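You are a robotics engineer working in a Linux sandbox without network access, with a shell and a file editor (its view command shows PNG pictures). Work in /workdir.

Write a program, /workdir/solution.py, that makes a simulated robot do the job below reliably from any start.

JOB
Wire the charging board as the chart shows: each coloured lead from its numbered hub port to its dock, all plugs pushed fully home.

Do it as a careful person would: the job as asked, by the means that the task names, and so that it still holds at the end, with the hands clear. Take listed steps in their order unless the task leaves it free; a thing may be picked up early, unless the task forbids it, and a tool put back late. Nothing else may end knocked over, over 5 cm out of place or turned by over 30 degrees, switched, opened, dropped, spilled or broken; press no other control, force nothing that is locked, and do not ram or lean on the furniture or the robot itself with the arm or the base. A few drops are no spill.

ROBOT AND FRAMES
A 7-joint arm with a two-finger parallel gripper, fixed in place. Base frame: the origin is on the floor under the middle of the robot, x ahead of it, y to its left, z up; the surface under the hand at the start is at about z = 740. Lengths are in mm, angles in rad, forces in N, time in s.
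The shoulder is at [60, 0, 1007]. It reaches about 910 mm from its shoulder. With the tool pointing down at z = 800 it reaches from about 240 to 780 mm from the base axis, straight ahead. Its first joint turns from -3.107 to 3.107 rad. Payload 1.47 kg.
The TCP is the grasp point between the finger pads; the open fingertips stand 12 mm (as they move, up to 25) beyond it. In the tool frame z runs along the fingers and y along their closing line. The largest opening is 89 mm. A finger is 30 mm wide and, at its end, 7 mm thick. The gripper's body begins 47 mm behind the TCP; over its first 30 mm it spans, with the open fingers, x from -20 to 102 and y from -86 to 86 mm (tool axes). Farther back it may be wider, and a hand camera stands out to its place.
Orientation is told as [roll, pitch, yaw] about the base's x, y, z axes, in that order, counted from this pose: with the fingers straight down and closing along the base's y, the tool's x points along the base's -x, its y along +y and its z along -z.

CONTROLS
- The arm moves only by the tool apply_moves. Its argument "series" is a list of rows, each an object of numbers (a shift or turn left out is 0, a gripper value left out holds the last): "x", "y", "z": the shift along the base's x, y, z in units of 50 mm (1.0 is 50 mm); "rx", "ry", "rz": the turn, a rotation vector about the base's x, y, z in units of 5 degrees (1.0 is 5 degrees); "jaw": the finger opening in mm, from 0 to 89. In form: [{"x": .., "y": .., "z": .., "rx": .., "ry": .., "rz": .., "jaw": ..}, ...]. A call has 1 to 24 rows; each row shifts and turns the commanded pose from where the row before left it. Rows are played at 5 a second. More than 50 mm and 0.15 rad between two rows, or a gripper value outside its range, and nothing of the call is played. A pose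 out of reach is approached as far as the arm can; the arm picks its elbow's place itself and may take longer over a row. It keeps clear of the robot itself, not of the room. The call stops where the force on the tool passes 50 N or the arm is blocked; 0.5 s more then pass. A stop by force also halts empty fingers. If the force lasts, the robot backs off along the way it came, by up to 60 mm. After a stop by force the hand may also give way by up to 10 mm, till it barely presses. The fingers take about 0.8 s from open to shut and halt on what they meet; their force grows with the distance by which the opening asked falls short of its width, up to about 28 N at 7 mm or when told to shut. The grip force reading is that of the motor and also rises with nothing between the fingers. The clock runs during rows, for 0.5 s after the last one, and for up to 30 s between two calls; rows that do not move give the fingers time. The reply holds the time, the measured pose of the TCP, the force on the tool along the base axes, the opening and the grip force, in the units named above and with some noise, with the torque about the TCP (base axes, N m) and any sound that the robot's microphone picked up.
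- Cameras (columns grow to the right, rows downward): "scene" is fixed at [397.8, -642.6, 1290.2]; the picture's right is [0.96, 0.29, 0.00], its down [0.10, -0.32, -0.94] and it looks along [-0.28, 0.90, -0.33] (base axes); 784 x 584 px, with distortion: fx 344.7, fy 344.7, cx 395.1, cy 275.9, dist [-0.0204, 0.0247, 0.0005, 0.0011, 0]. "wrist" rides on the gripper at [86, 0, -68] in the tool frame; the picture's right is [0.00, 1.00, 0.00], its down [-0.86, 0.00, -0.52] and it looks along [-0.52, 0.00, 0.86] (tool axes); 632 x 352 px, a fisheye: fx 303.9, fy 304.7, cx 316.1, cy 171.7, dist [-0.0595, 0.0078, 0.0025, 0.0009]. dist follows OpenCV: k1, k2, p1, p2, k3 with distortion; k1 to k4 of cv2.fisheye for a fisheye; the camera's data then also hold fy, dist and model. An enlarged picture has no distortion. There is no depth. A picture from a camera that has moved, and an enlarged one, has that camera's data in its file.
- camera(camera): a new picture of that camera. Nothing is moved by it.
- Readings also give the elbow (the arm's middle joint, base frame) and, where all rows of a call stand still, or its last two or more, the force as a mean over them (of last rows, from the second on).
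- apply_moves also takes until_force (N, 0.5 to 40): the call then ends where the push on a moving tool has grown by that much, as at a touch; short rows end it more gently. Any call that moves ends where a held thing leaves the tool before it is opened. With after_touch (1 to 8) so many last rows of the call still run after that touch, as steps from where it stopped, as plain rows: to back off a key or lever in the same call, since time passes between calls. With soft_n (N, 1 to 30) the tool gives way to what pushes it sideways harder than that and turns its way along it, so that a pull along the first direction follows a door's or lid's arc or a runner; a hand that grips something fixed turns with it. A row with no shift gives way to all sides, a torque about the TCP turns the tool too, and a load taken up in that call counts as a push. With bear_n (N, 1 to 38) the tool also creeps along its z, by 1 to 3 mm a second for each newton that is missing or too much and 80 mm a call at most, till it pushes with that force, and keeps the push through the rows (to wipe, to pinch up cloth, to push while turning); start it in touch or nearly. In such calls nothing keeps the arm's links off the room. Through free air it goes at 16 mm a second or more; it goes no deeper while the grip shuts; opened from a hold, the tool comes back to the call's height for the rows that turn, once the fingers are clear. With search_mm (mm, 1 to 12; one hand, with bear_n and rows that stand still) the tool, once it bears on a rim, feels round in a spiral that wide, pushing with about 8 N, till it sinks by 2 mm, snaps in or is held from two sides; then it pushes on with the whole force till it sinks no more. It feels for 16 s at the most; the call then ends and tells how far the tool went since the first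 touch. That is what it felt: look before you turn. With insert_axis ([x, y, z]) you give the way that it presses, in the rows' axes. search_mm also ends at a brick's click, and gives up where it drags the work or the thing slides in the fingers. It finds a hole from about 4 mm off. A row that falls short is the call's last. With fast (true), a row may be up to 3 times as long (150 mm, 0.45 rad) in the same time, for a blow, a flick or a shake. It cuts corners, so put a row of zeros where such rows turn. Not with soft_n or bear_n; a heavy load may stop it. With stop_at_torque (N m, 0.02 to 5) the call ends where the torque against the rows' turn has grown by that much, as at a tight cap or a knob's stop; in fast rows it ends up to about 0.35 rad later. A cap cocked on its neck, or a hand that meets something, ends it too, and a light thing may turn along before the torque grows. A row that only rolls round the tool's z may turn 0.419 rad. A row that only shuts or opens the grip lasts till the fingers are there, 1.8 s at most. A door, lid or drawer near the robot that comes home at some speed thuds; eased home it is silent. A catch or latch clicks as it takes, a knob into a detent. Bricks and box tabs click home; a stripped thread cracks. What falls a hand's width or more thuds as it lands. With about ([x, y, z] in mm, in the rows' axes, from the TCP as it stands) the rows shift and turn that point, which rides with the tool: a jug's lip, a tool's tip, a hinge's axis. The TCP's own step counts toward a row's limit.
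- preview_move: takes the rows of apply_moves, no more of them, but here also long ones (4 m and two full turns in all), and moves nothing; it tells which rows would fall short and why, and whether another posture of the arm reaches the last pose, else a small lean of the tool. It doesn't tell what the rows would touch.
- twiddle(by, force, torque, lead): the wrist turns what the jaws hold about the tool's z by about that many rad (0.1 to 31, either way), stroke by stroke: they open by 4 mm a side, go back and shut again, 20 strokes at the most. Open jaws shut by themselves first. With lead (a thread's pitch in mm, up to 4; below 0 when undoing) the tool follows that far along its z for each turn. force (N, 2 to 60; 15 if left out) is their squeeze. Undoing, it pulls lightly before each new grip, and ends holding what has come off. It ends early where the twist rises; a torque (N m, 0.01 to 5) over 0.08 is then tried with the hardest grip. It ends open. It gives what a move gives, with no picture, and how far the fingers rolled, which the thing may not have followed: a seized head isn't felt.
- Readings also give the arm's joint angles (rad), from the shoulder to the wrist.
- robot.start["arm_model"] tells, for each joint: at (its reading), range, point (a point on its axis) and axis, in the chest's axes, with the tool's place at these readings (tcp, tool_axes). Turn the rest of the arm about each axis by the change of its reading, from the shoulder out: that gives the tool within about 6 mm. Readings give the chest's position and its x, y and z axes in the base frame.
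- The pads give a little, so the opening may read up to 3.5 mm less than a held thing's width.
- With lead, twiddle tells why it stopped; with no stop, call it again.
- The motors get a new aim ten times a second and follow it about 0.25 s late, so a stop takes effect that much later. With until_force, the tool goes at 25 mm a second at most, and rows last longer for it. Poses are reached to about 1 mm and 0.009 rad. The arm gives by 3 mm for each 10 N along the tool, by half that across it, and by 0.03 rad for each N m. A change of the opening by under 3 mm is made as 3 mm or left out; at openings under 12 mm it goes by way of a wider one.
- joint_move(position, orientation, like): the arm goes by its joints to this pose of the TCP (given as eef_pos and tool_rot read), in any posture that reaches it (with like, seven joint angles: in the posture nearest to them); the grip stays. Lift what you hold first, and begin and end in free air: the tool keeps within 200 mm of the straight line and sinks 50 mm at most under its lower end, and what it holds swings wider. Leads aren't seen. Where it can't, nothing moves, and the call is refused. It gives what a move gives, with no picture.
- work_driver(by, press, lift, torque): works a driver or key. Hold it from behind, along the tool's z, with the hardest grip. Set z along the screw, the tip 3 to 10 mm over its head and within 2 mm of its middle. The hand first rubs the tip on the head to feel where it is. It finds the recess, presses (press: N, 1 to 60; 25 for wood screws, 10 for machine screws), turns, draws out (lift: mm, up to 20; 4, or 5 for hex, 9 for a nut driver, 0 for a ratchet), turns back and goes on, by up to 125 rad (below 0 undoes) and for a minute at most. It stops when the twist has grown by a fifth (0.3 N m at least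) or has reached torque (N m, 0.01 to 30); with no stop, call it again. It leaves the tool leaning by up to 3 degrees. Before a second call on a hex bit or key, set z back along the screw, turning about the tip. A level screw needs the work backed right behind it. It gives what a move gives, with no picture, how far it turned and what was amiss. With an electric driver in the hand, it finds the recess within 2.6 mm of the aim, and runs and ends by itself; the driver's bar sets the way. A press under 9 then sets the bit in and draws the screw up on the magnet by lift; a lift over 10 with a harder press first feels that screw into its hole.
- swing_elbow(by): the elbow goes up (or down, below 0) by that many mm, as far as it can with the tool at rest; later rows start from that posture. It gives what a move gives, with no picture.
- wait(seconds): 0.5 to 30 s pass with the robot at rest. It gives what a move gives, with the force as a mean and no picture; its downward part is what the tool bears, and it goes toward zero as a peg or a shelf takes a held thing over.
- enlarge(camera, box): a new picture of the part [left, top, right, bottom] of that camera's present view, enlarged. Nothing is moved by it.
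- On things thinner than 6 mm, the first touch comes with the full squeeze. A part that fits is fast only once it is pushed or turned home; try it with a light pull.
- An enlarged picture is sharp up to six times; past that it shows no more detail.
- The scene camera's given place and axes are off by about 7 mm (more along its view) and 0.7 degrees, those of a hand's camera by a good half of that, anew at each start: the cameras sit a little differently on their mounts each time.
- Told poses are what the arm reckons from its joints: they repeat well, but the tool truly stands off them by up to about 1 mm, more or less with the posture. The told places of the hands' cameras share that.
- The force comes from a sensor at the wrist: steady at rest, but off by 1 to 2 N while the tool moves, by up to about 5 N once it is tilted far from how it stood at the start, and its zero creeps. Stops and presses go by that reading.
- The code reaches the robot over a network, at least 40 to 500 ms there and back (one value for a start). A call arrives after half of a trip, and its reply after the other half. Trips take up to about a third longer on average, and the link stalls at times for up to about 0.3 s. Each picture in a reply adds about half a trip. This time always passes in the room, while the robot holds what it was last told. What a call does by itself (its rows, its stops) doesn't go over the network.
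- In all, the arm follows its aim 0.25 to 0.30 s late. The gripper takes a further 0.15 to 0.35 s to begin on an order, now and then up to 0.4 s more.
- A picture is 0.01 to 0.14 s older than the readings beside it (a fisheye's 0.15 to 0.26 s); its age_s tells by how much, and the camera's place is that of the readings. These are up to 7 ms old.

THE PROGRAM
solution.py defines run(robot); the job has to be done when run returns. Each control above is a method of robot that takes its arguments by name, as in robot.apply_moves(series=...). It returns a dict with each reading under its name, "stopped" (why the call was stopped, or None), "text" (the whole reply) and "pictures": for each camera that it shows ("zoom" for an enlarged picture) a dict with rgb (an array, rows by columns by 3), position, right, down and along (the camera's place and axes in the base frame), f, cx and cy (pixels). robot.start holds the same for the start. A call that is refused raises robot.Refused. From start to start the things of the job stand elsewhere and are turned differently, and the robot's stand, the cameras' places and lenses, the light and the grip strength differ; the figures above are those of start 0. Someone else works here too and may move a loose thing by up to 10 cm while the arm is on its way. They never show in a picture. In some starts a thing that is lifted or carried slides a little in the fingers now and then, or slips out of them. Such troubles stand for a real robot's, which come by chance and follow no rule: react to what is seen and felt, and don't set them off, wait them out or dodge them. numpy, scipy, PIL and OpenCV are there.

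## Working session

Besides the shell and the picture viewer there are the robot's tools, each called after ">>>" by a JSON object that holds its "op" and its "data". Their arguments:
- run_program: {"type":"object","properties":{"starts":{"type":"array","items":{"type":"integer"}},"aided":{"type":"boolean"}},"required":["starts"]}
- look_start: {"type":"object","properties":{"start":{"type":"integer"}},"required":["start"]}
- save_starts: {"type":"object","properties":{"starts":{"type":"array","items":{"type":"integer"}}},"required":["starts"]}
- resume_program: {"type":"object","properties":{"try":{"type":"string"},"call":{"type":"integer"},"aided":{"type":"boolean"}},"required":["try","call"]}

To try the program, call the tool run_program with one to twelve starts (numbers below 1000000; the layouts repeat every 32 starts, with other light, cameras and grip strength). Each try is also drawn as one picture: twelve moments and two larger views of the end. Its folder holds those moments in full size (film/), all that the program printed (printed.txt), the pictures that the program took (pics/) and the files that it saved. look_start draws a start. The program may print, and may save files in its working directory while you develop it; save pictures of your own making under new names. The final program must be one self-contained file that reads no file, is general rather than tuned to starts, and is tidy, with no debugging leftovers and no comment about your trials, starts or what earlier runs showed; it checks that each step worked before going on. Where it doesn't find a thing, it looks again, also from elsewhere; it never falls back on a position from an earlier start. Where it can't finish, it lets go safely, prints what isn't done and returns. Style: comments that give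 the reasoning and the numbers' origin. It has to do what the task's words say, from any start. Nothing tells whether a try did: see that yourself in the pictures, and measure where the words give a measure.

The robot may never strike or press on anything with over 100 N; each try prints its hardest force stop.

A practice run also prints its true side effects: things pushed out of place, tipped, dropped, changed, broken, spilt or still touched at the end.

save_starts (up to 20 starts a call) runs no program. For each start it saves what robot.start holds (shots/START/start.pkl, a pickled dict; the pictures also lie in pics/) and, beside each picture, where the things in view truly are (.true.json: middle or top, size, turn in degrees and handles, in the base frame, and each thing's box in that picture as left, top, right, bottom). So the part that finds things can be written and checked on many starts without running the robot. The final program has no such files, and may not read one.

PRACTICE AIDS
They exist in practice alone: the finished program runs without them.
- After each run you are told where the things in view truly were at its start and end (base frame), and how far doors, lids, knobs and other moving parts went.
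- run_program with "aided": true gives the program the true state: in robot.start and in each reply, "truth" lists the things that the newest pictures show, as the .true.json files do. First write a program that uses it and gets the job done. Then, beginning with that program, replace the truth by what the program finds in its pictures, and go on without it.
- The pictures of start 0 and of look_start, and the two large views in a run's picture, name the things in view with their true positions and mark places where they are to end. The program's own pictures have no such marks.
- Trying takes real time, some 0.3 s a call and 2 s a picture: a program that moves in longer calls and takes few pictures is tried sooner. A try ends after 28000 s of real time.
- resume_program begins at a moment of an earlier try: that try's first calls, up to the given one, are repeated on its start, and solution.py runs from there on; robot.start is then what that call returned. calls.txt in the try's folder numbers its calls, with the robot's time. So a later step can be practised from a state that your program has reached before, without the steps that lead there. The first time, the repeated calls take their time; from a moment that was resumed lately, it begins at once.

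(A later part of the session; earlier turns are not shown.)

```bash
cd /workdir; cat runs/021_start2/log.txt | cut -c1-220; ls runs/021_start2 | grep -v pk
```

```text
mount [-2.  -0.8  4.2] [-0.6 -0.1  0.2] [384.3 451.9   0. ] 41.674570956847525
@ 38.4
--- 1 t=52 edge -277.0 next: orange; seated 
    bA:7,-227,91(0.95) bB:6,-167,92(0.98) oA:-50,-106,-58(0.98) oB:-84,-55,-61(0.97) gA:-82,-239,-117(0.90) gB:-56,-185,-116(0.96) rA:56,-91,76(0.97) rB:70,-32,75(0.98)
drag from under green
pull [ -56.4 -109.8  740. ] -58 27 [ 420. -180.  740.]
  SWING [ 0.6 -0.5  0.1] [-0.1 -0.2  1.6  1.8 -0.   1.1  0.8] [ 1.1 -0.2  0.   2.2  0.   1.2 -1.8] 7.7 None
  touch -0.2 [ 0.3 -0.3 -0.2]
  grip 17.2 27.5
@ 101.7
--- 2 t=113 edge -277.0 next: orange; seated 
    bA:104,-126,-107(0.93S) bB:94,-126,70(0.90) oA:418,-180,-103(0.91) oB:-15,-63,43(0.96) gA:46,-258,149(0.95S) gB:138,-222,-151(0.94) rA:55,-91,76(0.96) rB:70,-32,76(0.96)
drag from under green
pull [ 410.9 -178.2  740. ] -103 27 [-430. -200.  740.]
  SWING [-0.2 -0.3 -0.6] [-0.1 -0.2  1.6  1.8 -0.   1.2  0.8] [ 0.2 -0.2 -0.   2.1 -0.   1.2 -2. ] 8.8 None
  touch -0.3 [ 0.   0.2 -0.3]
  grip 16.8 27.9
@ 180.8
--- 3 t=195 edge -277.0 next: orange; seated 
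    bA:71,-274,105(0.96) bB:95,-126,69(0.95) oA:-432,-165,24(0.97S) oB:-85,-145,-56(0.94) gA:? gB:-235,-289,131(0.70) rA:56,-91,76(0.97) rB:70,-32,76(0.98)
drag from under green
pull [-429.5 -171.4  740. ] 24 20 [ 430. -170.  740.]
  SWING [-0.3  0.2  0. ] [ 1.1 -0.7 -0.6  2.3 -0.3  1.1 -0.1] [ 1.2  0.5  0.6  1.3 -0.3  1.4 -2.4] 8.4 None
  touch -0.1 [ 0.7 -0.4 -0.1]
  grip 10.0 28.2
@ 264.2
--- 4 t=277 edge -277.0 next: orange; seated 
    bA:100,-127,-106(0.73S) bB:92,-126,66(0.99S) oA:439,-171,-71(0.90) oB:46,-182,66(0.95) gA:? gB:? rA:56,-91,76(0.99) rB:70,-32,76(0.97)
connect orange plug for port 2
  SWING [-0.1 -0.1 -0.3] [-0.1 -0.2  1.6  1.8  0.   1.2  0.8] [ 0.3 -0.2 -0.1  2.2 -0.1  1.  -2.5] 8.2 None
  hover USB-A 0.86 [ 440.  -170.5  744.6] [1.1 0.1 0.4] [-6.9 -4.4]
  touch -0.1 [-0.2 -0.5 -0.1]
  grip 16.8 27.7
  landing [-300. -140.  740.] room 85 chord 297
  sight 1.00 [ 29.5  -0.7 -30.4] [ 0.2 -0.7  0.3] -2.8 [ 0.4 -0.  -0.2] 16.8 [ 0.6  0.3  0.4  2.3 -0.5  0.4 -2.4]
  face [1.  3.1 7.4] -3.3
  push [-0.1 -1.7 -0.6] -1.7/-0 -0.4/3 0.9/3 2.2/5 2.4/8 3.5/10 3.7/12 5.8/13 8.7/10* 8.9/15* end [-0.2  9.  -0.2] [-1.9  1.2 -1.4]
@ 415.8
--- 5 t=432 edge -276.0 next: orange; seated 0.95/+1.7/0 
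    bA:? bB:71,-274,107(0.97) oB:-269,-163,65(0.97) gA:? gB:? rA:55,-91,76(0.99) rB:70,-32,76(0.97)
connect orange plug for the toothbrush
  hover barrel 0.94 [-268.  -162.8  745.4] [ 0.6 -0.2 -0.3] [ 0.8 -1.6]
  touch 0.1 [ 0.6 -0.3 -0. ]
  grip 11.6 28.3
  sight 1.00 [ 30.8  -0.7 -27.4] [-0.6 -0.7 -0.5] -2.2 [ 0.4 -0.  -0.5] 11.6 [ 1.4  0.7  0.1  1.5 -0.2  0.8 -2.3]
  face [-0.2  0.6  8.7] -2.9
  push [-0.3 -1.3  0.6] -1.3/-0 0.3/0 0.5/1 1.1/3 1.7/5 1.7/11 3.8/10 4.2/12 4.4/13 4.8/16 5.1/18 9.8/15* 9.7/18* end [0.2 9.7 0.7] [-2.5  0.1  0.1]
@ 507.1
--- 6 t=523 edge -276.0 next: red; seated 0.95/+1.7/-1 0.97/+0.9/1 
    bA:71,-274,106(0.91) bB:95,-126,69(0.95) gA:? gB:? rA:55,-91,76(0.98) rB:70,-32,76(0.98)
connect red plug for port 4
  hover USB-A 0.96 [ 55.7 -91.1 744.1] [ 0.  -0.4 -0.4] [-0.1  0. ]
  touch -0.0 [ 0.2 -0.6 -0.1]
  grip 17.2 27.7
  landing [ 350. -130.  740.] room 75 chord 304
  sight 1.00 [ 30.5  -0.4 -27.3] [ 0.6 -0.4  0.8] 0.8 [ 0.2 -0.   0.1] 16.8 [ 1.1  0.3 -0.2  2.2  0.1  0.5 -3.1]
  face [0.6 1.1 7.7] -3.1
  push [ 0.2 -1.3 -0.3] -1.3/-0 -0.5/-0 0.8/1 1.2/2 2.4/4 2.9/7 3.6/8 4.9/11 5.8/10 8.5/8* 9.0/14* 8.9/17* end [-0.1  9.1  0.4] [ 1.7  0.  -1.7]
@ 647.5
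--- 7 t=662 edge -277.0 next: red; seated 0.95/+1.2/-1 0.97/+0.4/1 0.85/+1.1/-1 
    bA:71,-274,105(0.96) bB:92,-126,66(0.99S) gA:? gB:? rB:320,-155,-84(0.96)
connect red plug for the lash curler
  SWING [-0.2 -0.6 -0.4] [-0.1 -0.2  1.6  1.8 -0.   1.2  0.8] [ 0.3 -0.2  0.   2.2 -0.1  1.1 -2. ] 6.3 None
  hover USB-C 0.96 [ 322.  -155.3  744.3] [ 0.7 -1.4 -0.3] [-0.2  0.6]
  touch 0.3 [-0.7 -0.5  0.4]
  grip 13.2 27.6
  sight 1.00 [ 27.8  -0.5 -27.2] [ 0.5 -0.5  0.8] -0.3 [ 0.1 -0.   0.4] 13.2 [ 0.5  0.3  0.1  2.2 -0.   0.5  3.1]
  face [0.4 1.3 7.4] -2.9
  push [-0.3 -1.6  0.4] -1.6/-0 -0.5/2 0.3/2 1.3/5 1.8/7 3.0/9 5.2/9* 6.2/10* 6.3/16* end [0.1 6.2 0.4] [ 0.6 -0.3 -0.4]
@ 736.2
--- 8 t=752 edge -277.0 next: blue; seated 0.97/+1.4/-1 0.97/+0.9/0 0.86/+1.0/0 0.83/+1.5/0 
    bA:71,-274,105(0.97) bB:97,-125,72(0.93) gA:? gB:?
connect blue plug for port 1
  SWING [-0.3 -0.5 -0.2] [-0.1 -0.2  1.6  1.8 -0.   1.2  0.8] [ 0.8 -0.7 -0.   2.5  0.1  1.3  1.3] 4.8 None
  hover USB-A 0.96 [  70.8 -272.9  743.9] [ 0.6  0.9 -0.4] [-0.4 -0.5]
  touch -0.2 [-0.7  0.  -0.2]
  grip 16.8 28.4
  landing [-310. -160.  740.] room 77 chord 277
  sight 1.00 [ 29.8  -0.6 -27.9] [ 0.4 -0.6  0.8] 0.8 [ 0.3 -0.   0. ] 16.8 [ 1.2  0.4 -0.1  2.1 -0.1  0.5 -2.7]
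  face [-0.1  1.6  7.7] -3.1
  push [-0.2 -1.7 -0.5] -1.7/-0 -0.5/1 0.4/1 1.0/3 1.9/5 2.4/8 3.5/10 4.4/12 4.4/15 7.1/13 8.9/13* 8.9/18* end [-0.3  9.1 -0.5] [-0.3 -0.5 -0.3]
@ 878.8
--- 9 t=894 edge -277.0 next: blue; seated 0.90/+1.2/1 0.95/+1.5/-0 0.96/+1.1/1 0.84/+1.6/-0 0.84/+1.6/-1 
    bB:-304,-161,118(0.93) gA:? gB:?
connect blue plug for the face brush
  hover USB-C 0.95 [-302.7 -160.9  748.3] [ 1.  -0.3  3.5] [-2.8 70.6]
  touch 0.2 [ 0.1 -0.5  0.2]
  grip 10.0 27.5
  tip over 0.8
  SHORT [-1.7 -6.6  1.3] None [1.51, 0.56, 0.05, 1.82, -0.05, 0.75, 1.97] [1.44, 1.31, 0.12, 0.52, 0.06, 1.89, 1.89] 1034.2 None
  stop [-301.  -147.1  778. ] [ 1.1 -1.1 -0.3] 10.0 
  SHORT [-2.2 -7.   1.7] None [1.44, 1.31, 0.12, 0.52, 0.06, 1.89, 1.89] [1.44, 1.33, 0.12, 0.47, 0.06, 1.92, 1.89] 1026.1 None
  stop [-301.  -147.7  778.4] [ 1.  -1.5  0. ] 10.0 
TROUBLE the move with the lead is held up
@ 920.5
--- 10 t=932 edge -277.0 next: blue; seated 0.75/+1.4/0 0.95/+1.4/-0 0.96/+1.1/1 0.85/+1.5/0 0.81/+1.3/0 
    bB:-307,-152,118(0.91) gA:? gB:?
pull [-269.3 -134.7  740. ] 97 14 [-230. -180.  740.]
  touch 0.0 [-0.3 -0.   0. ]
  grip 2.8 27.5
@ 958.1
--- 11 t=969 edge -277.0 next: blue; seated 0.88/+1.1/1 0.97/+1.4/-1 0.96/+1.3/0 0.84/+1.4/0 0.80/+1.5/0 
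    bB:-272,-181,83(0.98) gA:? gB:?
connect blue plug for the face brush
  hover USB-C 0.65 [-271.4 -180.8  744.8] [0.9 0.1 0.4] [-2.4  2. ]
  touch -0.0 [ 0.3 -0.3 -0.1]
  grip 13.2 28.1
  sight 1.00 [ 27.7  -0.6 -30.4] [ 0.8 -0.6 -2.6] -12.5 [ 0.2 -0.   0.1] 13.2 [ 1.3  0.5  0.   1.9 -0.2  0.6 -2.4]
TROUBLE the blue plug for the face brush has slid in the fingers
@ 1024.1
--- 12 t=1038 edge -277.0 next: blue; seated 0.94/+1.2/0 0.95/+1.7/-0 0.96/+1.0/0 0.79/+1.8/-1 0.77/+1.9/0 
    bB:-173,-103,49(0.99S) gA:? gB:?
pull [-207.5 -150.3  740. ] -35 14 [ -70. -190.  740.]
  touch 0.1 [ 0.4 -0.5  0.1]
  grip 3.2 27.7
@ 1067.1
--- 13 t=1080 edge -277.0 next: blue; seated 0.87/+1.5/1 0.98/+1.7/-0 0.97/+1.2/0 0.85/+1.5/0 0.81/+1.4/-0 
    bB:-117,-105,77(0.94S) gA:? gB:?
pull [ -13.7 -184.6  740. ] 20 14 [  90. -210.  740.]
  touch 0.1 [ 0.6 -0.8  0.1]
  grip 2.8 27.7
@ 1109.7
--- 14 t=1122 edge -277.0 next: blue; seated 0.94/+1.4/2 0.97/+1.4/-1 0.97/+0.5/1 0.82/+1.3/-0 0.80/+1.7/0 
    bB:-12,-145,108(0.97S) gA:? gB:?
pull [  23.  -135.5  740. ] 92 14 [ 220. -200.  740.]
  SWING [-0.  -0.4 -0.6] [-0.1 -0.2  1.6  1.8 -0.   1.2  0.8] [ 1.  -0.3 -0.   2.3 -0.   1.2  1.8] 3.6 None
  touch 0.1 [-0.2 -0.4  0.1]
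  grip 2.8 25.3
@ 1154.2
  SHORT [ -7.2  14.  -14.7] None [0.63, -0.15, -0.19, 2.63, -0.04, 0.66, 1.8] [0.64, -0.36, -0.13, 2.11, -0.03, 1.38, 1.85] 1300.0 None
--- 15 t=1167 edge -277.0 next: blue; seated 0.97/+1.5/-1 0.97/+0.5/1 0.86/+1.6/0 0.83/+1.4/2 POP
    bA:151,-37,-13(0.94) bB:318,-245,164(0.87S) gA:? gB:?
pull [ 319.5 -239.4  740. ] 147 41 [ 270. -180.  740.]
  SWING [ 0.2 -0.3  0.2] [-0.1 -0.3  1.6  1.8  0.   1.2  0.8] [ 0.1 -0.4  0.   2.3  0.   1.2 -0. ] 5.0 None
  touch -1.1 [-0.5 -0.1 -1.1]
  grip 11.2 27.5
  stop [ 319.4 -239.7  795.3] [ 0.2  0.  -0.6] 11.2 stopped in row 3: the force on the tool changed by as much as was aske
  stop [ 288.3 -201.1  795.5] [ 0.3 -0.4 -0.6] 10.8 stopped in row 3: the force on the tool changed by as much as was aske
  stop [ 269.1 -179.8  795.5] [  3.8 -11.4  -2.3] 11.6 stopped in row 3: the force on the tool changed by as much as was aske
TROUBLE the move with the lead is held up
@ 1200.0
--- 16 t=1210 edge -277.0 next: green; seated 0.97/+1.1/-1 0.94/+1.3/-0 0.85/+1.0/0 0.79/+1.4/2 POP
    bA:148,-37,-18(0.94) bB:272,-179,-1(0.79) gA:? gB:?
TROUBLE the green lead has no free place to take hold of
@ 1210.5
--- 17 t=1221 edge -278.0 next: green; seated 0.94/+1.0/-1 0.97/+1.0/0 0.84/+1.1/0 0.85/+1.4/2 POP
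    bA:149,-38,-19(0.95) bB:272,-179,-176(0.90) gA:? gB:?
TROUBLE the green lead has no free place to take hold of
@ 1221.2
--- 18 t=1233 edge -277.0 next: green; seated 0.96/+1.6/-1 0.94/+1.1/1 0.82/+1.6/0 0.83/+1.6/2 POP
    bA:149,-37,-18(0.94) bB:272,-180,-176(0.84) gA:? gB:?
TROUBLE the green lead has no free place to take hold of
@ 1232.6
  SWING [-0.4  0.5 -0.3] [-0.1 -0.2  1.7  1.8 -0.1  1.2  0.9] [ 1.6  0.1  0.1  1.7 -0.3  1.2  1.1] 2.7 None
--- 19 t=1245 edge -277.0 next: green; seated 0.98/+1.5/-1 0.95/+1.0/1 0.77/+1.5/-1 0.79/+1.3/1 POP
    bA:148,-37,-20(0.99S) bB:272,-179,-177(0.91) gA:? gB:?
TROUBLE the green lead has no free place to take hold of
@ 1244.6
--- 20 t=1256 edge -277.0 next: green; seated 0.96/+1.6/-0 0.96/+0.8/1 0.85/+1.5/0 0.78/+1.3/3 POP
    bA:149,-37,-19(0.93) bB:270,-178,-180(1.00S) gA:? gB:?
TROUBLE the green lead has no free place to take hold of
@ 1256.0
  SWING [-0.4  0.3 -0.5] [ 0.2 -0.3  1.3  1.9  0.1  1.1  0.7] [ 1.6  0.1  0.1  1.6 -0.3  1.2  1. ] 2.5 None
--- 21 t=1267 edge -277.0 next: green; seated 0.96/+1.6/-1 0.97/+1.1/0 0.85/+1.3/-0 0.82/+1.1/2 POP
    bA:150,-37,-19(0.94) bB:272,-180,-177(0.89) gA:? gB:?
TROUBLE the green lead has no free place to take hold of
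@ 1267.3
--- 22 t=1278 edge -277.0 next: green; seated 0.97/+1.2/-0 0.97/+1.2/0 0.83/+1.1/1 0.80/+1.8/2 POP
    bA:148,-38,-18(0.93) bB:270,-178,-180(0.98S) gA:? gB:?
TROUBLE the green lead has no free place to take hold of
@ 1278.3
  SWING [-0.4  0.3  0. ] [ 0.3 -0.2  1.2  1.9  0.   1.1  0.8] [ 1.6  0.1  0.1  1.6 -0.3  1.3  1.1] 2.3 None
--- 23 t=1290 edge -277.0 next: green; seated 0.95/+1.5/-0 0.96/+1.1/0 0.83/+1.4/-0 0.84/+1.8/2 POP
    bA:148,-37,-18(0.92) bB:271,-176,-180(0.84S) gA:? gB:?
TROUBLE the green lead has no free place to take hold of
@ 1289.5
--- 24 t=1301 edge -277.0 next: blue; seated 0.93/+1.3/-0 0.96/+0.5/0 0.82/+1.6/-0 0.83/+1.4/2 POP
    bA:147,-37,-18(0.95) bB:272,-179,-177(0.84) gA:? gB:?
pull [ 271.3 -173.3  740. ] -177 31 [ 350. -120.  740.]
  SWING [-0.1 -0.6  0. ] [-0.3 -0.2  1.8  1.7 -0.   1.2  0.9] [ 0.3 -0.3  0.   2.2  0.   1.2 -0.4] 5.1 None
  touch -0.3 [-0.4  0.3 -0.3]
  grip 10.0 28.1
@ 1331.4
--- 25 t=1341 edge -277.0 next: blue; seated 0.97/+1.4/-1 0.97/+1.4/1 0.86/+1.6/0 0.84/+1.6/1 POP
    bA:146,-39,-23(0.95) bB:347,-127,-175(0.89) gA:? gB:?
pull [136.5 -79.2 740. ] 7 14 [ 250. -140.  740.]
  SWING [-0.4 -0.6 -0.4] [-0.1 -0.2  1.6  1.8 -0.   1.2  0.8] [ 0.3 -0.4  0.3  2.3  0.1  1.2  2.6] 4.9 None
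  touch 0.3 [ 0.1 -0.4  0.3]
  grip 3.2 28.0
@ 1371.2
--- 26 t=1385 edge -277.0 next: blue; seated 0.97/+1.2/-1 0.96/+0.8/1 0.85/+1.1/0 0.83/+1.2/2 POP
    bA:202,-94,-6(0.69) bB:305,-137,-120(0.81) gA:? gB:?
pull [ 300. -134.  740.] -120 31 [ 120. -210.  740.]
  SWING [0.1 0.1 0.3] [-0.1 -0.2  1.6  1.8  0.   1.2  0.8] [ 0.3 -0.2  0.   2.2  0.   1.2 -1.5] 4.9 None
  touch -0.4 [ 0.4 -0.6 -0.4]
  grip 10.8 29.0
  stop [ 300.2 -134.5  766.4] [ 0.6 -0.3 -0.4] 11.2 stopped in row 1: the force on the tool changed by as much as was aske
  stop [ 300.2 -134.6  774.2] [ 0.4 -0.4 -0.8] 11.2 stopped in row 1: the force on the tool changed by as much as was aske
TROUBLE the move with the lead is held up
@ 1410.9
--- 27 t=1422 edge -277.0 next: blue; seated 0.97/+1.6/-1 0.96/+0.5/0 0.83/+1.6/-0 0.82/+1.7/2 POP
    bA:203,-93,-5(0.68) bB:306,-139,-113(0.89) gA:? gB:?
pull [ 340.9 -152.1  740. ] 48 14 [ 390. -140.  740.]
  touch 9.0 [ 0.3 -0.5  9. ]
TROUBLE the fingers met something 9 mm above the table
@ 1435.1
--- 28 t=1448 edge -277.0 next: blue; seated 0.95/+1.6/-1 0.94/+1.3/1 0.85/+1.5/-0 0.80/+1.1/2 POP
    bA:304,-139,-119(0.98S) bB:294,-130,-141(0.53) gA:? gB:?
pull [ 288.2 -130.7  740. ] -137 35 [ 150. -210.  740.]
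  SWING [ 0.7 -0.2 -0.2] [ 0.5  0.3  1.3  1.7 -0.6  1.3  1.2] [ 0.3 -0.2  0.   2.2  0.   1.2 -1.1] 5.1 None
  touch -0.6 [ 0.4 -0.3 -0.6]
  grip 10.0 28.1
@ 1479.3
--- 29 t=1491 edge -277.0 next: blue; seated 0.95/+1.3/-1 0.96/+1.2/1 0.84/+1.5/0 0.81/+1.5/3 POP
    bA:211,-95,-30(0.89) bB:172,-218,-98(0.92) gA:? gB:?
pull [ 197.2 -149.3  740. ] 31 32 [ 270. -180.  740.]
  SWING [ 0.7 -0.   0. ] [-0.1 -0.2  1.6  1.8 -0.   1.2  0.8] [ 0.4 -0.3  0.1  2.3  0.   1.2  2.4] 4.9 None
  touch -0.3 [-0.2 -0.5 -0.3]
  grip 3.2 27.7
@ 1518.5
--- 30 t=1532 edge -277.0 next: blue; seated 0.96/+1.2/-0 0.96/+0.6/0 0.83/+1.2/0 0.82/+1.7/2 POP
    bA:268,-124,-12(0.98) bB:246,-242,-94(0.78) gA:? gB:?
connect blue plug for port 1
  SWING [ 0.3 -0.5  0. ] [-0.1 -0.2  1.7  1.8 -0.   1.2  0.8] [ 0.1 -0.4  0.2  2.3  0.2  1.   2.6] 4.1 None
  hover USB-A 0.96 [ 268.5 -123.7  744.2] [ 0.6 -0.6  0.4] [-0.2 -0.1]
  touch -0.0 [ 0.1  0.2 -0.1]
  grip 16.8 28.1
  sight 1.00 [ 30.2  -0.3 -27.8] [ 0.1 -0.3  0.3] 0.5 [0.4 0.  0. ] 17.2 [ 1.1  0.4  0.   2.1 -0.1  0.5 -2.7]
  face [0.1 1.4 7.9] -2.9
  push [ 0.6 -1.5 -0.3] -1.5/-0 -0.7/-0 0.8/1 0.9/3 1.9/4 2.2/7 3.3/9 4.6/11 4.6/13 6.1/13 8.8/13* 8.7/16* end [-0.1  8.8  0.2] [-0.6 -0.  -2.7]
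@ 1613.2
--- 31 t=1629 edge -277.0 next: blue; seated 0.92/+1.3/1 0.97/+1.4/-0 0.96/+1.0/0 0.84/+1.3/0 0.82/+1.5/1 
    bB:? gA:? gB:?
pull [ -23.7 -256.9  740. ] -10 14 [ 120. -210.  740.]
  touch 0.0 [-0.4  0.8 -0. ]
  grip 3.2 27.9
  stop [  65.2 -226.1  802. ] [ 0.8  2.4 -0.2] 3.2 stopped in row 6: the force on the tool changed by as much as was aske
  stop [  71.1 -221.9  803.5] [ 1.   2.5 -0.1] 3.2 stopped in row 1: the force on the tool changed by as much as was aske
TROUBLE the move with the lead is held up
@ 1657.8
--- 32 t=1670 edge -277.0 next: green; seated 0.85/+0.4/0 0.98/+1.0/-1 0.96/+1.8/1 0.84/+1.0/0 0.80/+1.5/2 
    bB:30,-294,148(0.56) gA:? gB:?
TROUBLE the green lead has no free place to take hold of
@ 1670.4
  SWING [ 0.5 -0.2  0.3] [ 0.  -0.2  1.5  1.8 -0.   1.1  0.8] [ 1.4 -0.   0.3  1.8 -0.3  1.2  1. ] 2.5 None
--- 33 t=1681 edge -277.0 next: green; seated 0.88/+0.3/0 0.98/+1.4/-1 0.97/+1.5/0 0.84/+1.4/0 0.82/+1.2/2 
    bB:30,-296,153(0.56) gA:? gB:?
TROUBLE the green lead has no free place to take hold of
@ 1680.8
--- 34 t=1690 edge -276.0 next: green; seated 0.91/+0.9/-0 0.96/+1.3/-1 0.95/+1.1/1 0.86/+1.7/0 0.80/+1.5/2 
    bB:29,-294,147(0.52) gA:? gB:?
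TROUBLE the green lead has no free place to take hold of
@ 1690.3
  SWING [0.6 0.6 0.4] [ 0.4  0.1  1.4  1.7 -0.4  1.2  1.1] [ 1.6  0.1  0.1  1.7 -0.3  1.2  1.1] 2.3 None
--- 35 t=1701 edge -277.0 next: green; seated 0.88/+1.0/-1 0.98/+2.0/-0 0.96/+1.5/0 0.83/+2.0/-0 0.86/+1.8/1 
    bB:? gA:? gB:?
TROUBLE the green lead has no free place to take hold of
@ 1700.6
--- 36 t=1711 edge -277.0 next: green; seated 0.90/+0.5/-0 0.97/+1.5/-1 0.96/+0.8/1 0.83/+1.4/-0 0.79/+1.6/2 
    bB:? gA:? gB:?
TROUBLE the green lead has no free place to take hold of
@ 1710.7
  SWING [0.3 0.1 0. ] [-0.1 -0.2  1.6  1.8 -0.   1.2  0.8] [ 1.5  0.   0.1  1.7 -0.3  1.2  1. ] 2.7 None
--- 37 t=1721 edge -277.0 next: green; seated 0.91/+0.5/-0 0.96/+1.7/-1 0.94/+1.4/0 0.85/+1.7/-0 0.84/+1.3/1 
    bB:? gA:? gB:?
TROUBLE the green lead has no free place to take hold of
@ 1721.4
--- 38 t=1731 edge -277.0 next: green; seated 0.91/+0.6/-0 0.96/+1.3/-1 0.96/+0.9/1 0.85/+1.3/-0 0.81/+1.2/1 
    bB:? gA:? gB:?
TROUBLE the green lead has no free place to take hold of
@ 1731.2
  SWING [0.3 0.3 0.2] [ 0.4  0.1  1.4  1.7 -0.4  1.2  1.1] [ 1.2  0.   0.4  1.8 -0.3  1.2  1. ] 2.2 None
--- 39 t=1742 edge -277.0 next: green; seated 0.88/+0.2/0 0.96/+1.2/-1 0.98/+1.1/0 0.84/+1.4/0 0.82/+1.8/1 
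    bB:29,-296,150(0.52) gA:? gB:?
TROUBLE the green lead has no free place to take hold of
@ 1741.5
--- 40 t=1751 edge -277.0 next: blue; seated 0.94/+0.5/-1 0.95/+1.4/-0 0.96/+1.4/1 0.84/+1.5/-0 0.84/+1.8/2 
    bB:34,-287,140(0.54) gA:? gB:?
pull [  58.  -258.5  740. ] 137 14 [  30. -170.  740.]
  SWING [ 0.3 -0.4 -0.5] [ 0.4  0.2  1.3  1.7 -0.5  1.2  1.2] [ 0.9 -0.6  0.   2.5  0.   1.3  1. ] 2.9 None
  touch 0.1 [0.1 0.2 0.1]
  grip 2.8 27.4
@ 1777.2
--- 41 t=1789 edge -277.0 next: blue; seated 0.92/+0.5/3 0.95/+1.7/-1 0.96/+0.7/1 0.85/+1.3/-0 0.80/+1.4/1 
    bB:16,-195,-117(0.99) gA:? gB:?
connect blue plug for the face brush
  SWING [ 0.1 -0.2 -0.3] [-0.1 -0.2  1.6  1.8  0.   1.2  0.8] [ 0.9 -0.3  0.2  2.2 -0.1  1.3 -0.7] 3.5 None
  hover USB-C 0.95 [  16.9 -195.6  744.4] [ 0.2 -1.6 -0.4] [-0.5 -0.3]
  touch 0.1 [0.  0.8 0.1]
  grip 13.2 27.9
  sight 0.78 [ 27.   -0.8 -26.8] [ 0.1 -0.8  1.1] 4.5 [ 0.5 -0.  -0.1] 13.2 [ 1.2  0.5  0.   1.9 -0.2  0.6 -2.5]
  face [0.2 0.4 7.7] -2.9
  push [-0.2 -1.   0.7] -1.0/-0 -0.6/2 -0.1/3 1.0/6 1.2/7 1.5/11 2.6/13 2.6/16 3.3/16 6.0/15* 6.0/21* end [-0.1  6.1  0.6] [-2.5 -0.7 -1. ]
@ 1861.3
  SWING [-0.3  0.5 -0.2] [ 1.2 -0.1  0.2  1.8 -0.   1.3 -2.4] [ 1.2  0.   0.5  1.8 -0.3  1.2  1. ] 4.6 None
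--- 42 t=1877 edge -277.0 next: green; seated 0.92/+0.2/0 0.84/+0.5/-1 0.97/+1.3/-1 0.97/+0.9/1 0.82/+1.4/-0 0.84/+1.5/2 
    gA:? gB:?
TROUBLE the green lead has no free place to take hold of
@ 1877.3
--- 43 t=1887 edge -277.0 next: green; seated 0.81/+0.7/1 0.93/+0.6/-0 0.95/+1.4/-1 0.96/+1.1/0 0.80/+1.2/0 0.84/+1.6/2 
    gA:? gB:?
TROUBLE the green lead has no free place to take hold of
@ 1886.9
  SWING [0.1 0.1 0.5] [ 0.3 -0.2  1.2  1.9  0.   1.1  0.8] [ 1.3 -0.1  0.3  1.8 -0.2  1.2  1. ] 2.0 None
--- 44 t=1897 edge -277.0 next: green; seated 0.89/+0.7/0 0.91/+1.2/-1 0.98/+1.4/-1 0.96/+1.0/1 0.82/+1.1/0 0.82/+1.6/1 
    gA:? gB:?
TROUBLE the green lead has no free place to take hold of
@ 1896.6
--- 45 t=1906 edge -277.0 next: green; seated 0.93/+0.7/0 0.75/+0.6/1 0.95/+1.3/-1 0.90/+1.0/-0 0.84/+1.5/-0 0.85/+1.7/1 
    gA:? gB:?
TROUBLE the green lead has no free place to take hold of
@ 1906.0
  SWING [-0.8 -0.1  0.1] [-0.1 -0.2  1.6  1.8 -0.   1.2  0.8] [ 1.5 -0.   0.2  1.8 -0.3  1.2  1. ] 2.6 None
--- 46 t=1917 edge -277.0 next: None; seated 0.88/+0.9/1 0.86/+0.8/-1 0.97/+1.3/-0 0.96/+1.0/1 0.83/+1.5/0 0.80/+1.3/2 
    gA:? gB:?
calls.txt
film.png
log.txt
printed.txt
solution.py
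```

```bash
cd /workdir; STEP=1.3 C=2 python3 dev/sv.py 2:1-6,9,11,12,13,14,15
```

```text
(no output)
```

View /workdir/dev/v.jpg

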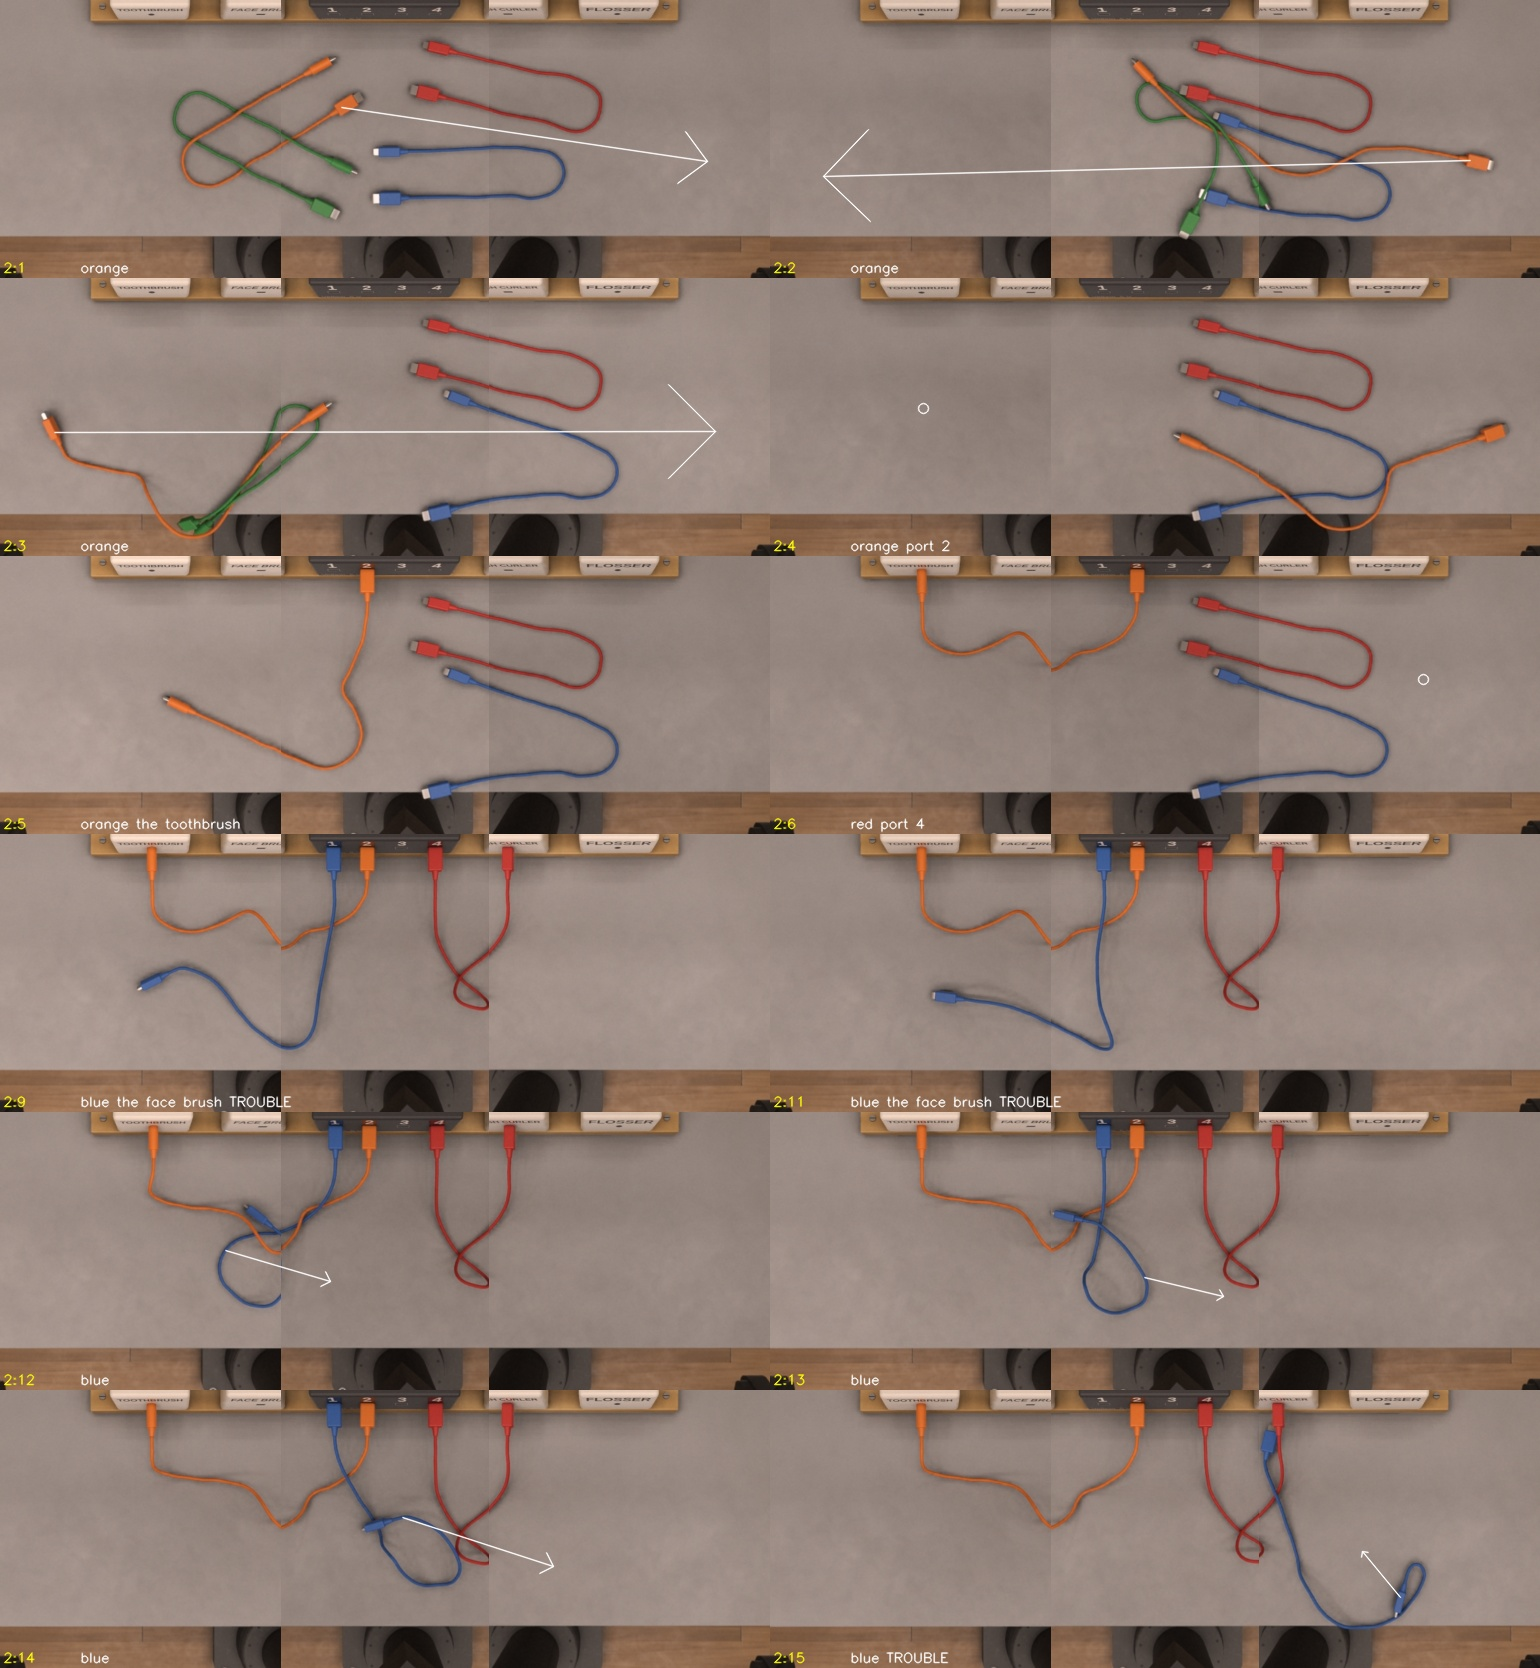

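```bash
cd /workdir; grep -v "SWING\|^@" runs/021_start25/log.txt | cut -c1-200 | head -90; STEP=1.3 C=2 python3 dev/sv.py 25:1-10
```

```text
mount [ 1.4 -0.1  4.5] [-0.5 -0.4  0.2] [440.5 375.5   0. ] 47.563467306292814
--- 1 t=58 edge -279.0 next: green; seated 
    bA:169,-230,77(0.98S) bB:181,-171,80(0.92) oA:-31,-40,-45(0.98) oB:-47,-16,-54(0.98) gA:19,-196,-89(0.95) gB:16,-138,-92(0.97) rA:115,-74,93(0.92) rB:110,-14,92(0.96)
drag from under orange
pull [  12.5 -196.5  740. ] -89 27 [ 440. -180.  740.]
  touch 0.0 [ 0.3 -0.5  0. ]
  grip 16.8 28.0
--- 2 t=121 edge -279.0 next: green; seated 
    bA:170,-230,79(0.94) bB:181,-171,79(0.95) oA:23,-58,61(0.97) oB:-41,-25,13(0.96) gA:436,-176,-97(0.91) gB:30,-40,37(0.85) rA:113,-74,93(0.95) rB:110,-14,92(0.95)
drag from under orange
pull [ 429.  -175.6  740. ] -97 27 [-450. -140.  740.]
  touch 0.3 [-0.2 -0.5  0.3]
  grip 16.8 28.0
--- 3 t=210 edge -278.0 next: red; seated 
    bA:165,-256,92(0.98S) bB:181,-171,79(0.95) oA:-37,-31,-9(0.77) oB:-50,-25,-10(0.71) gA:-405,-221,107(0.97S) gB:-27,-81,-76(0.79) rA:113,-74,92(0.91) rB:110,-14,92(0.98)
connect red plug for port 4
  hover USB-A 0.96 [113.4 -74.  744.2] [ 0.4  0.1 -0.2] [-0.3 -0.2]
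  touch 0.1 [ 0.5 -0.1 -0. ]
  grip 16.8 27.7
  landing [ 370. -130.  740.] room 73 chord 323
  sight 1.00 [ 29.3   0.1 -27.4] [-0.   0.1  1. ] 0.9 [ 0.1 -0.   0.1] 16.8 [ 0.3  0.3  0.3  2.3 -0.1  0.5  3. ]
  face [0.2 1.3 7. ] -2.9
  push [-0.5 -0.9  0.3] -0.9/-0 0.0/-0 0.6/1 1.7/3 2.6/5 3.2/7 4.0/9 5.8/9 7.7/9* 8.8/12* 8.9/16* end [-0.4  9.   0.4] [ 0.2  2.7 -2.1]
--- 4 t=360 edge -279.0 next: red; seated 0.84/+0.2/0 
    bA:167,-257,91(0.97S) bB:182,-171,79(0.94) oA:-37,-32,-10(0.76) oB:-50,-25,-10(0.72) gA:-404,-219,107(0.94S) gB:-28,-81,-76(0.77) rB:349,-153,-81(0.98)
connect red plug for the lash curler
  hover USB-C 0.96 [ 350.9 -152.7  744.2] [ 1.7 -0.7 -0.1] [-0.1  0.1]
  touch 0.2 [-0.1  0.1  0.2]
  grip 13.3 28.0
  sight 1.00 [ 26.9   0.3 -27.2] [0.1 0.3 0.8] -0.1 [0.  0.  0.5] 13.3 [ 0.2  0.4  0.2  2.1 -0.1  0.5  2.8]
  face [-0.6  0.7  7.1] -3.2
  push [-0.6 -1.3 -0.1] -1.3/-0 -0.0/1 0.7/2 1.4/5 2.3/6 3.1/9 5.1/9* 6.7/10* 6.6/12* 6.6/19* end [-0.5  6.6 -0.1] [-0.6  2.4  0.2]
--- 5 t=465 edge -279.0 next: orange; seated 0.82/-0.1/-1 0.81/-0.3/1 
    bA:? bB:169,-255,93(0.95S) oA:-37,-31,-9(0.75) oB:-49,-25,-10(0.72) gA:-403,-219,107(0.94S) gB:-27,-81,-76(0.77)
pull [-37.6 -37.3 740. ] -9 45 [  30. -160.  740.]
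  touch -1.5 [-0.4 -0.1 -1.5]
  grip 28.4 28.4
--- 6 t=514 edge -278.0 next: orange; seated 0.82/+0.3/-1 0.83/-0.0/1 
    bA:167,-257,92(0.96S) bB:181,-171,80(0.95) oA:272,-189,-163(0.87) oB:291,-196,-172(0.83) gA:? gB:?
pull [ 262.  -156.8  740. ] -164 14 [ 350. -100.  740.]
  touch 0.0 [ 0.   0.6 -0. ]
  grip 7.1 27.7
--- 7 t=562 edge -279.0 next: orange; seated 0.82/-0.3/-1 0.78/-0.1/2 
    bA:167,-258,97(0.91) bB:181,-171,79(0.96) oA:372,-134,-127(0.92) oB:292,-193,-170(0.92) gA:? gB:?
connect orange plug for port 2
  hover USB-A 0.94 [ 373.8 -135.2  745.1] [ 0.7 -1.9  0.7] [-7.7 -0.5]
  touch -0.0 [-0.6  0.2  0. ]
  grip 17.2 27.8
  landing [-320. -160.  740.] room 105 chord 323
  sight 1.00 [ 30.2   0.3 -29.9] [0.6 0.3 0.9] 0.8 [-0.1 -0.  -0.1] 17.2 [-1.1 -0.6  2.   2.3  1.1  0.5  2.3]
  face [-0.7  2.8  7. ] -3.6
  push [ 0.1 -1.3 -0.3] -1.3/-0 -0.4/-0 0.8/2 0.9/3 1.4/5 2.2/8 3.2/11 3.3/13 4.9/14 4.9/19 8.6/14* 8.8/18* end [-0.1  8.9  0.2] [-0.5  2.4 -0.4]
--- 8 t=734 edge -279.0 next: orange; seated 0.98/+0.3/0 0.84/+0.2/-0 0.80/-0.1/1 
    bA:167,-257,96(0.90) bB:181,-171,80(0.96) oB:-278,-184,90(0.97) gA:? gB:?
connect orange plug for the toothbrush
  hover barrel 0.95 [-278.2 -182.5  745.3] [ 0.5  1.  -0.3] [0.2 0.9]
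  touch 0.1 [-0.6  0.3  0.1]
  grip 11.6 28.2
  sight 1.00 [ 31.1  -0.1 -27.2] [-0.1 -0.1  0.3] -1.3 [-0.1 -0.   0.4] 11.6 [ 1.2  0.4  0.2  2.  -0.2  0.6 -2.4]
  face [-0.4  1.6  7.1] -2.8
  push [ 0.3 -1.6  0.4] -1.6/-0 -0.3/-0 0.8/0 1.7/2 3.3/4 4.2/6 4.9/9 5.6/11 7.5/10 9.2/10* 9.5/14* 9.6/18* end [0.3 9.5 0.4] [2.6 1.5 1.4]
--- 9 t=836 edge -279.0 next: green; seated 0.92/+0.1/-2 0.93/-0.1/0 0.85/+0.4/-1 0.81/-0.2/1 
    bA:167,-258,96(0.90) bB:181,-171,79(0.96) gA:? gB:?
TROUBLE the green lead has no free place to take hold of
--- 10 t=850 edge -279.0 next: green; seated 0.95/+0.2/-1 0.94/+0.0/-0 0.82/-0.1/-0 0.82/-0.4/1 
    bA:166,-257,90(0.95S) bB:181,-171,80(0.94) gA:? gB:?
TROUBLE the green lead has no free place to take hold of
--- 11 t=863 edge -278.0 next: green; seated 0.98/+0.3/-1 0.92/-0.2/-1 0.82/+0.4/-1 0.84/+0.4/1 
    bA:167,-257,96(0.93) bB:181,-170,79(0.95) gA:? gB:?
TROUBLE the green lead has no free place to take hold of
--- 12 t=877 edge -279.0 next: green; seated 0.96/-0.2/-1 0.94/-0.3/0 0.80/+0.1/-0 0.82/-0.4/1 
    bA:167,-257,97(0.91) bB:181,-171,79(0.92) gA:? gB:?
TROUBLE the green lead has no free place to take hold of
--- 13 t=890 edge -279.0 next: green; seated 0.95/-0.3/-1 0.95/-0.1/-0 0.84/-0.0/-0 0.82/-0.3/1 
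    bA:166,-258,97(0.91) bB:180,-171,80(0.92) gA:? gB:?
TROUBLE the green lead has no free place to take hold of
--- 14 t=903 edge -279.0 next: green; seated 0.96/+0.0/-1 0.96/-0.1/-0 0.83/-0.0/-0 0.82/-0.4/1 
    bA:166,-258,97(0.93) bB:182,-171,77(0.97S) gA:? gB:?
TROUBLE the green lead has no free place to take hold of
--- 15 t=916 edge -279.0 next: blue; seated 0.95/-0.3/-1 0.93/-0.3/-1 0.82/-0.3/-0 0.82/-0.1/1 
    bA:167,-258,96(0.92) bB:181,-171,79(0.96) gA:? gB:?
connect blue plug for port 1
  hover USB-A 0.96 [ 166.6 -256.2  744.3] [0.9 1.  0.9] [-0.3  0.1]
  touch -0.0 [-0.  -0.2 -0. ]
  grip 16.8 27.6
  landing [-280. -190.  740.] room 89 chord 266
  sight 1.00 [ 30.6   0.1 -27.7] [1.  0.1 0.6] 0.8 [0.1 0.  0.4] 16.8 [ 0.8  0.3  0.   2.3 -0.1  0.4 -3. ]
  face [-0.5  1.8  7.8] -2.9
  push [-0.1 -1.3 -0.2] -1.3/-0 -1.2/-0 0.2/0 1.2/2 2.1/3 3.4/5 4.1/8 4.6/10 6.8/8 9.1/9* 9.0/14* 9.1/17* end [-0.   9.1  0.2] [-1.5  1.2 -1.6]
--- 16 t=1072 edge -279.0 next: blue; seated 0.93/-0.1/1 0.96/-0.5/-1 0.96/-0.3/-0 0.84/-0.3/-0 0.78/-0.3/1 
```

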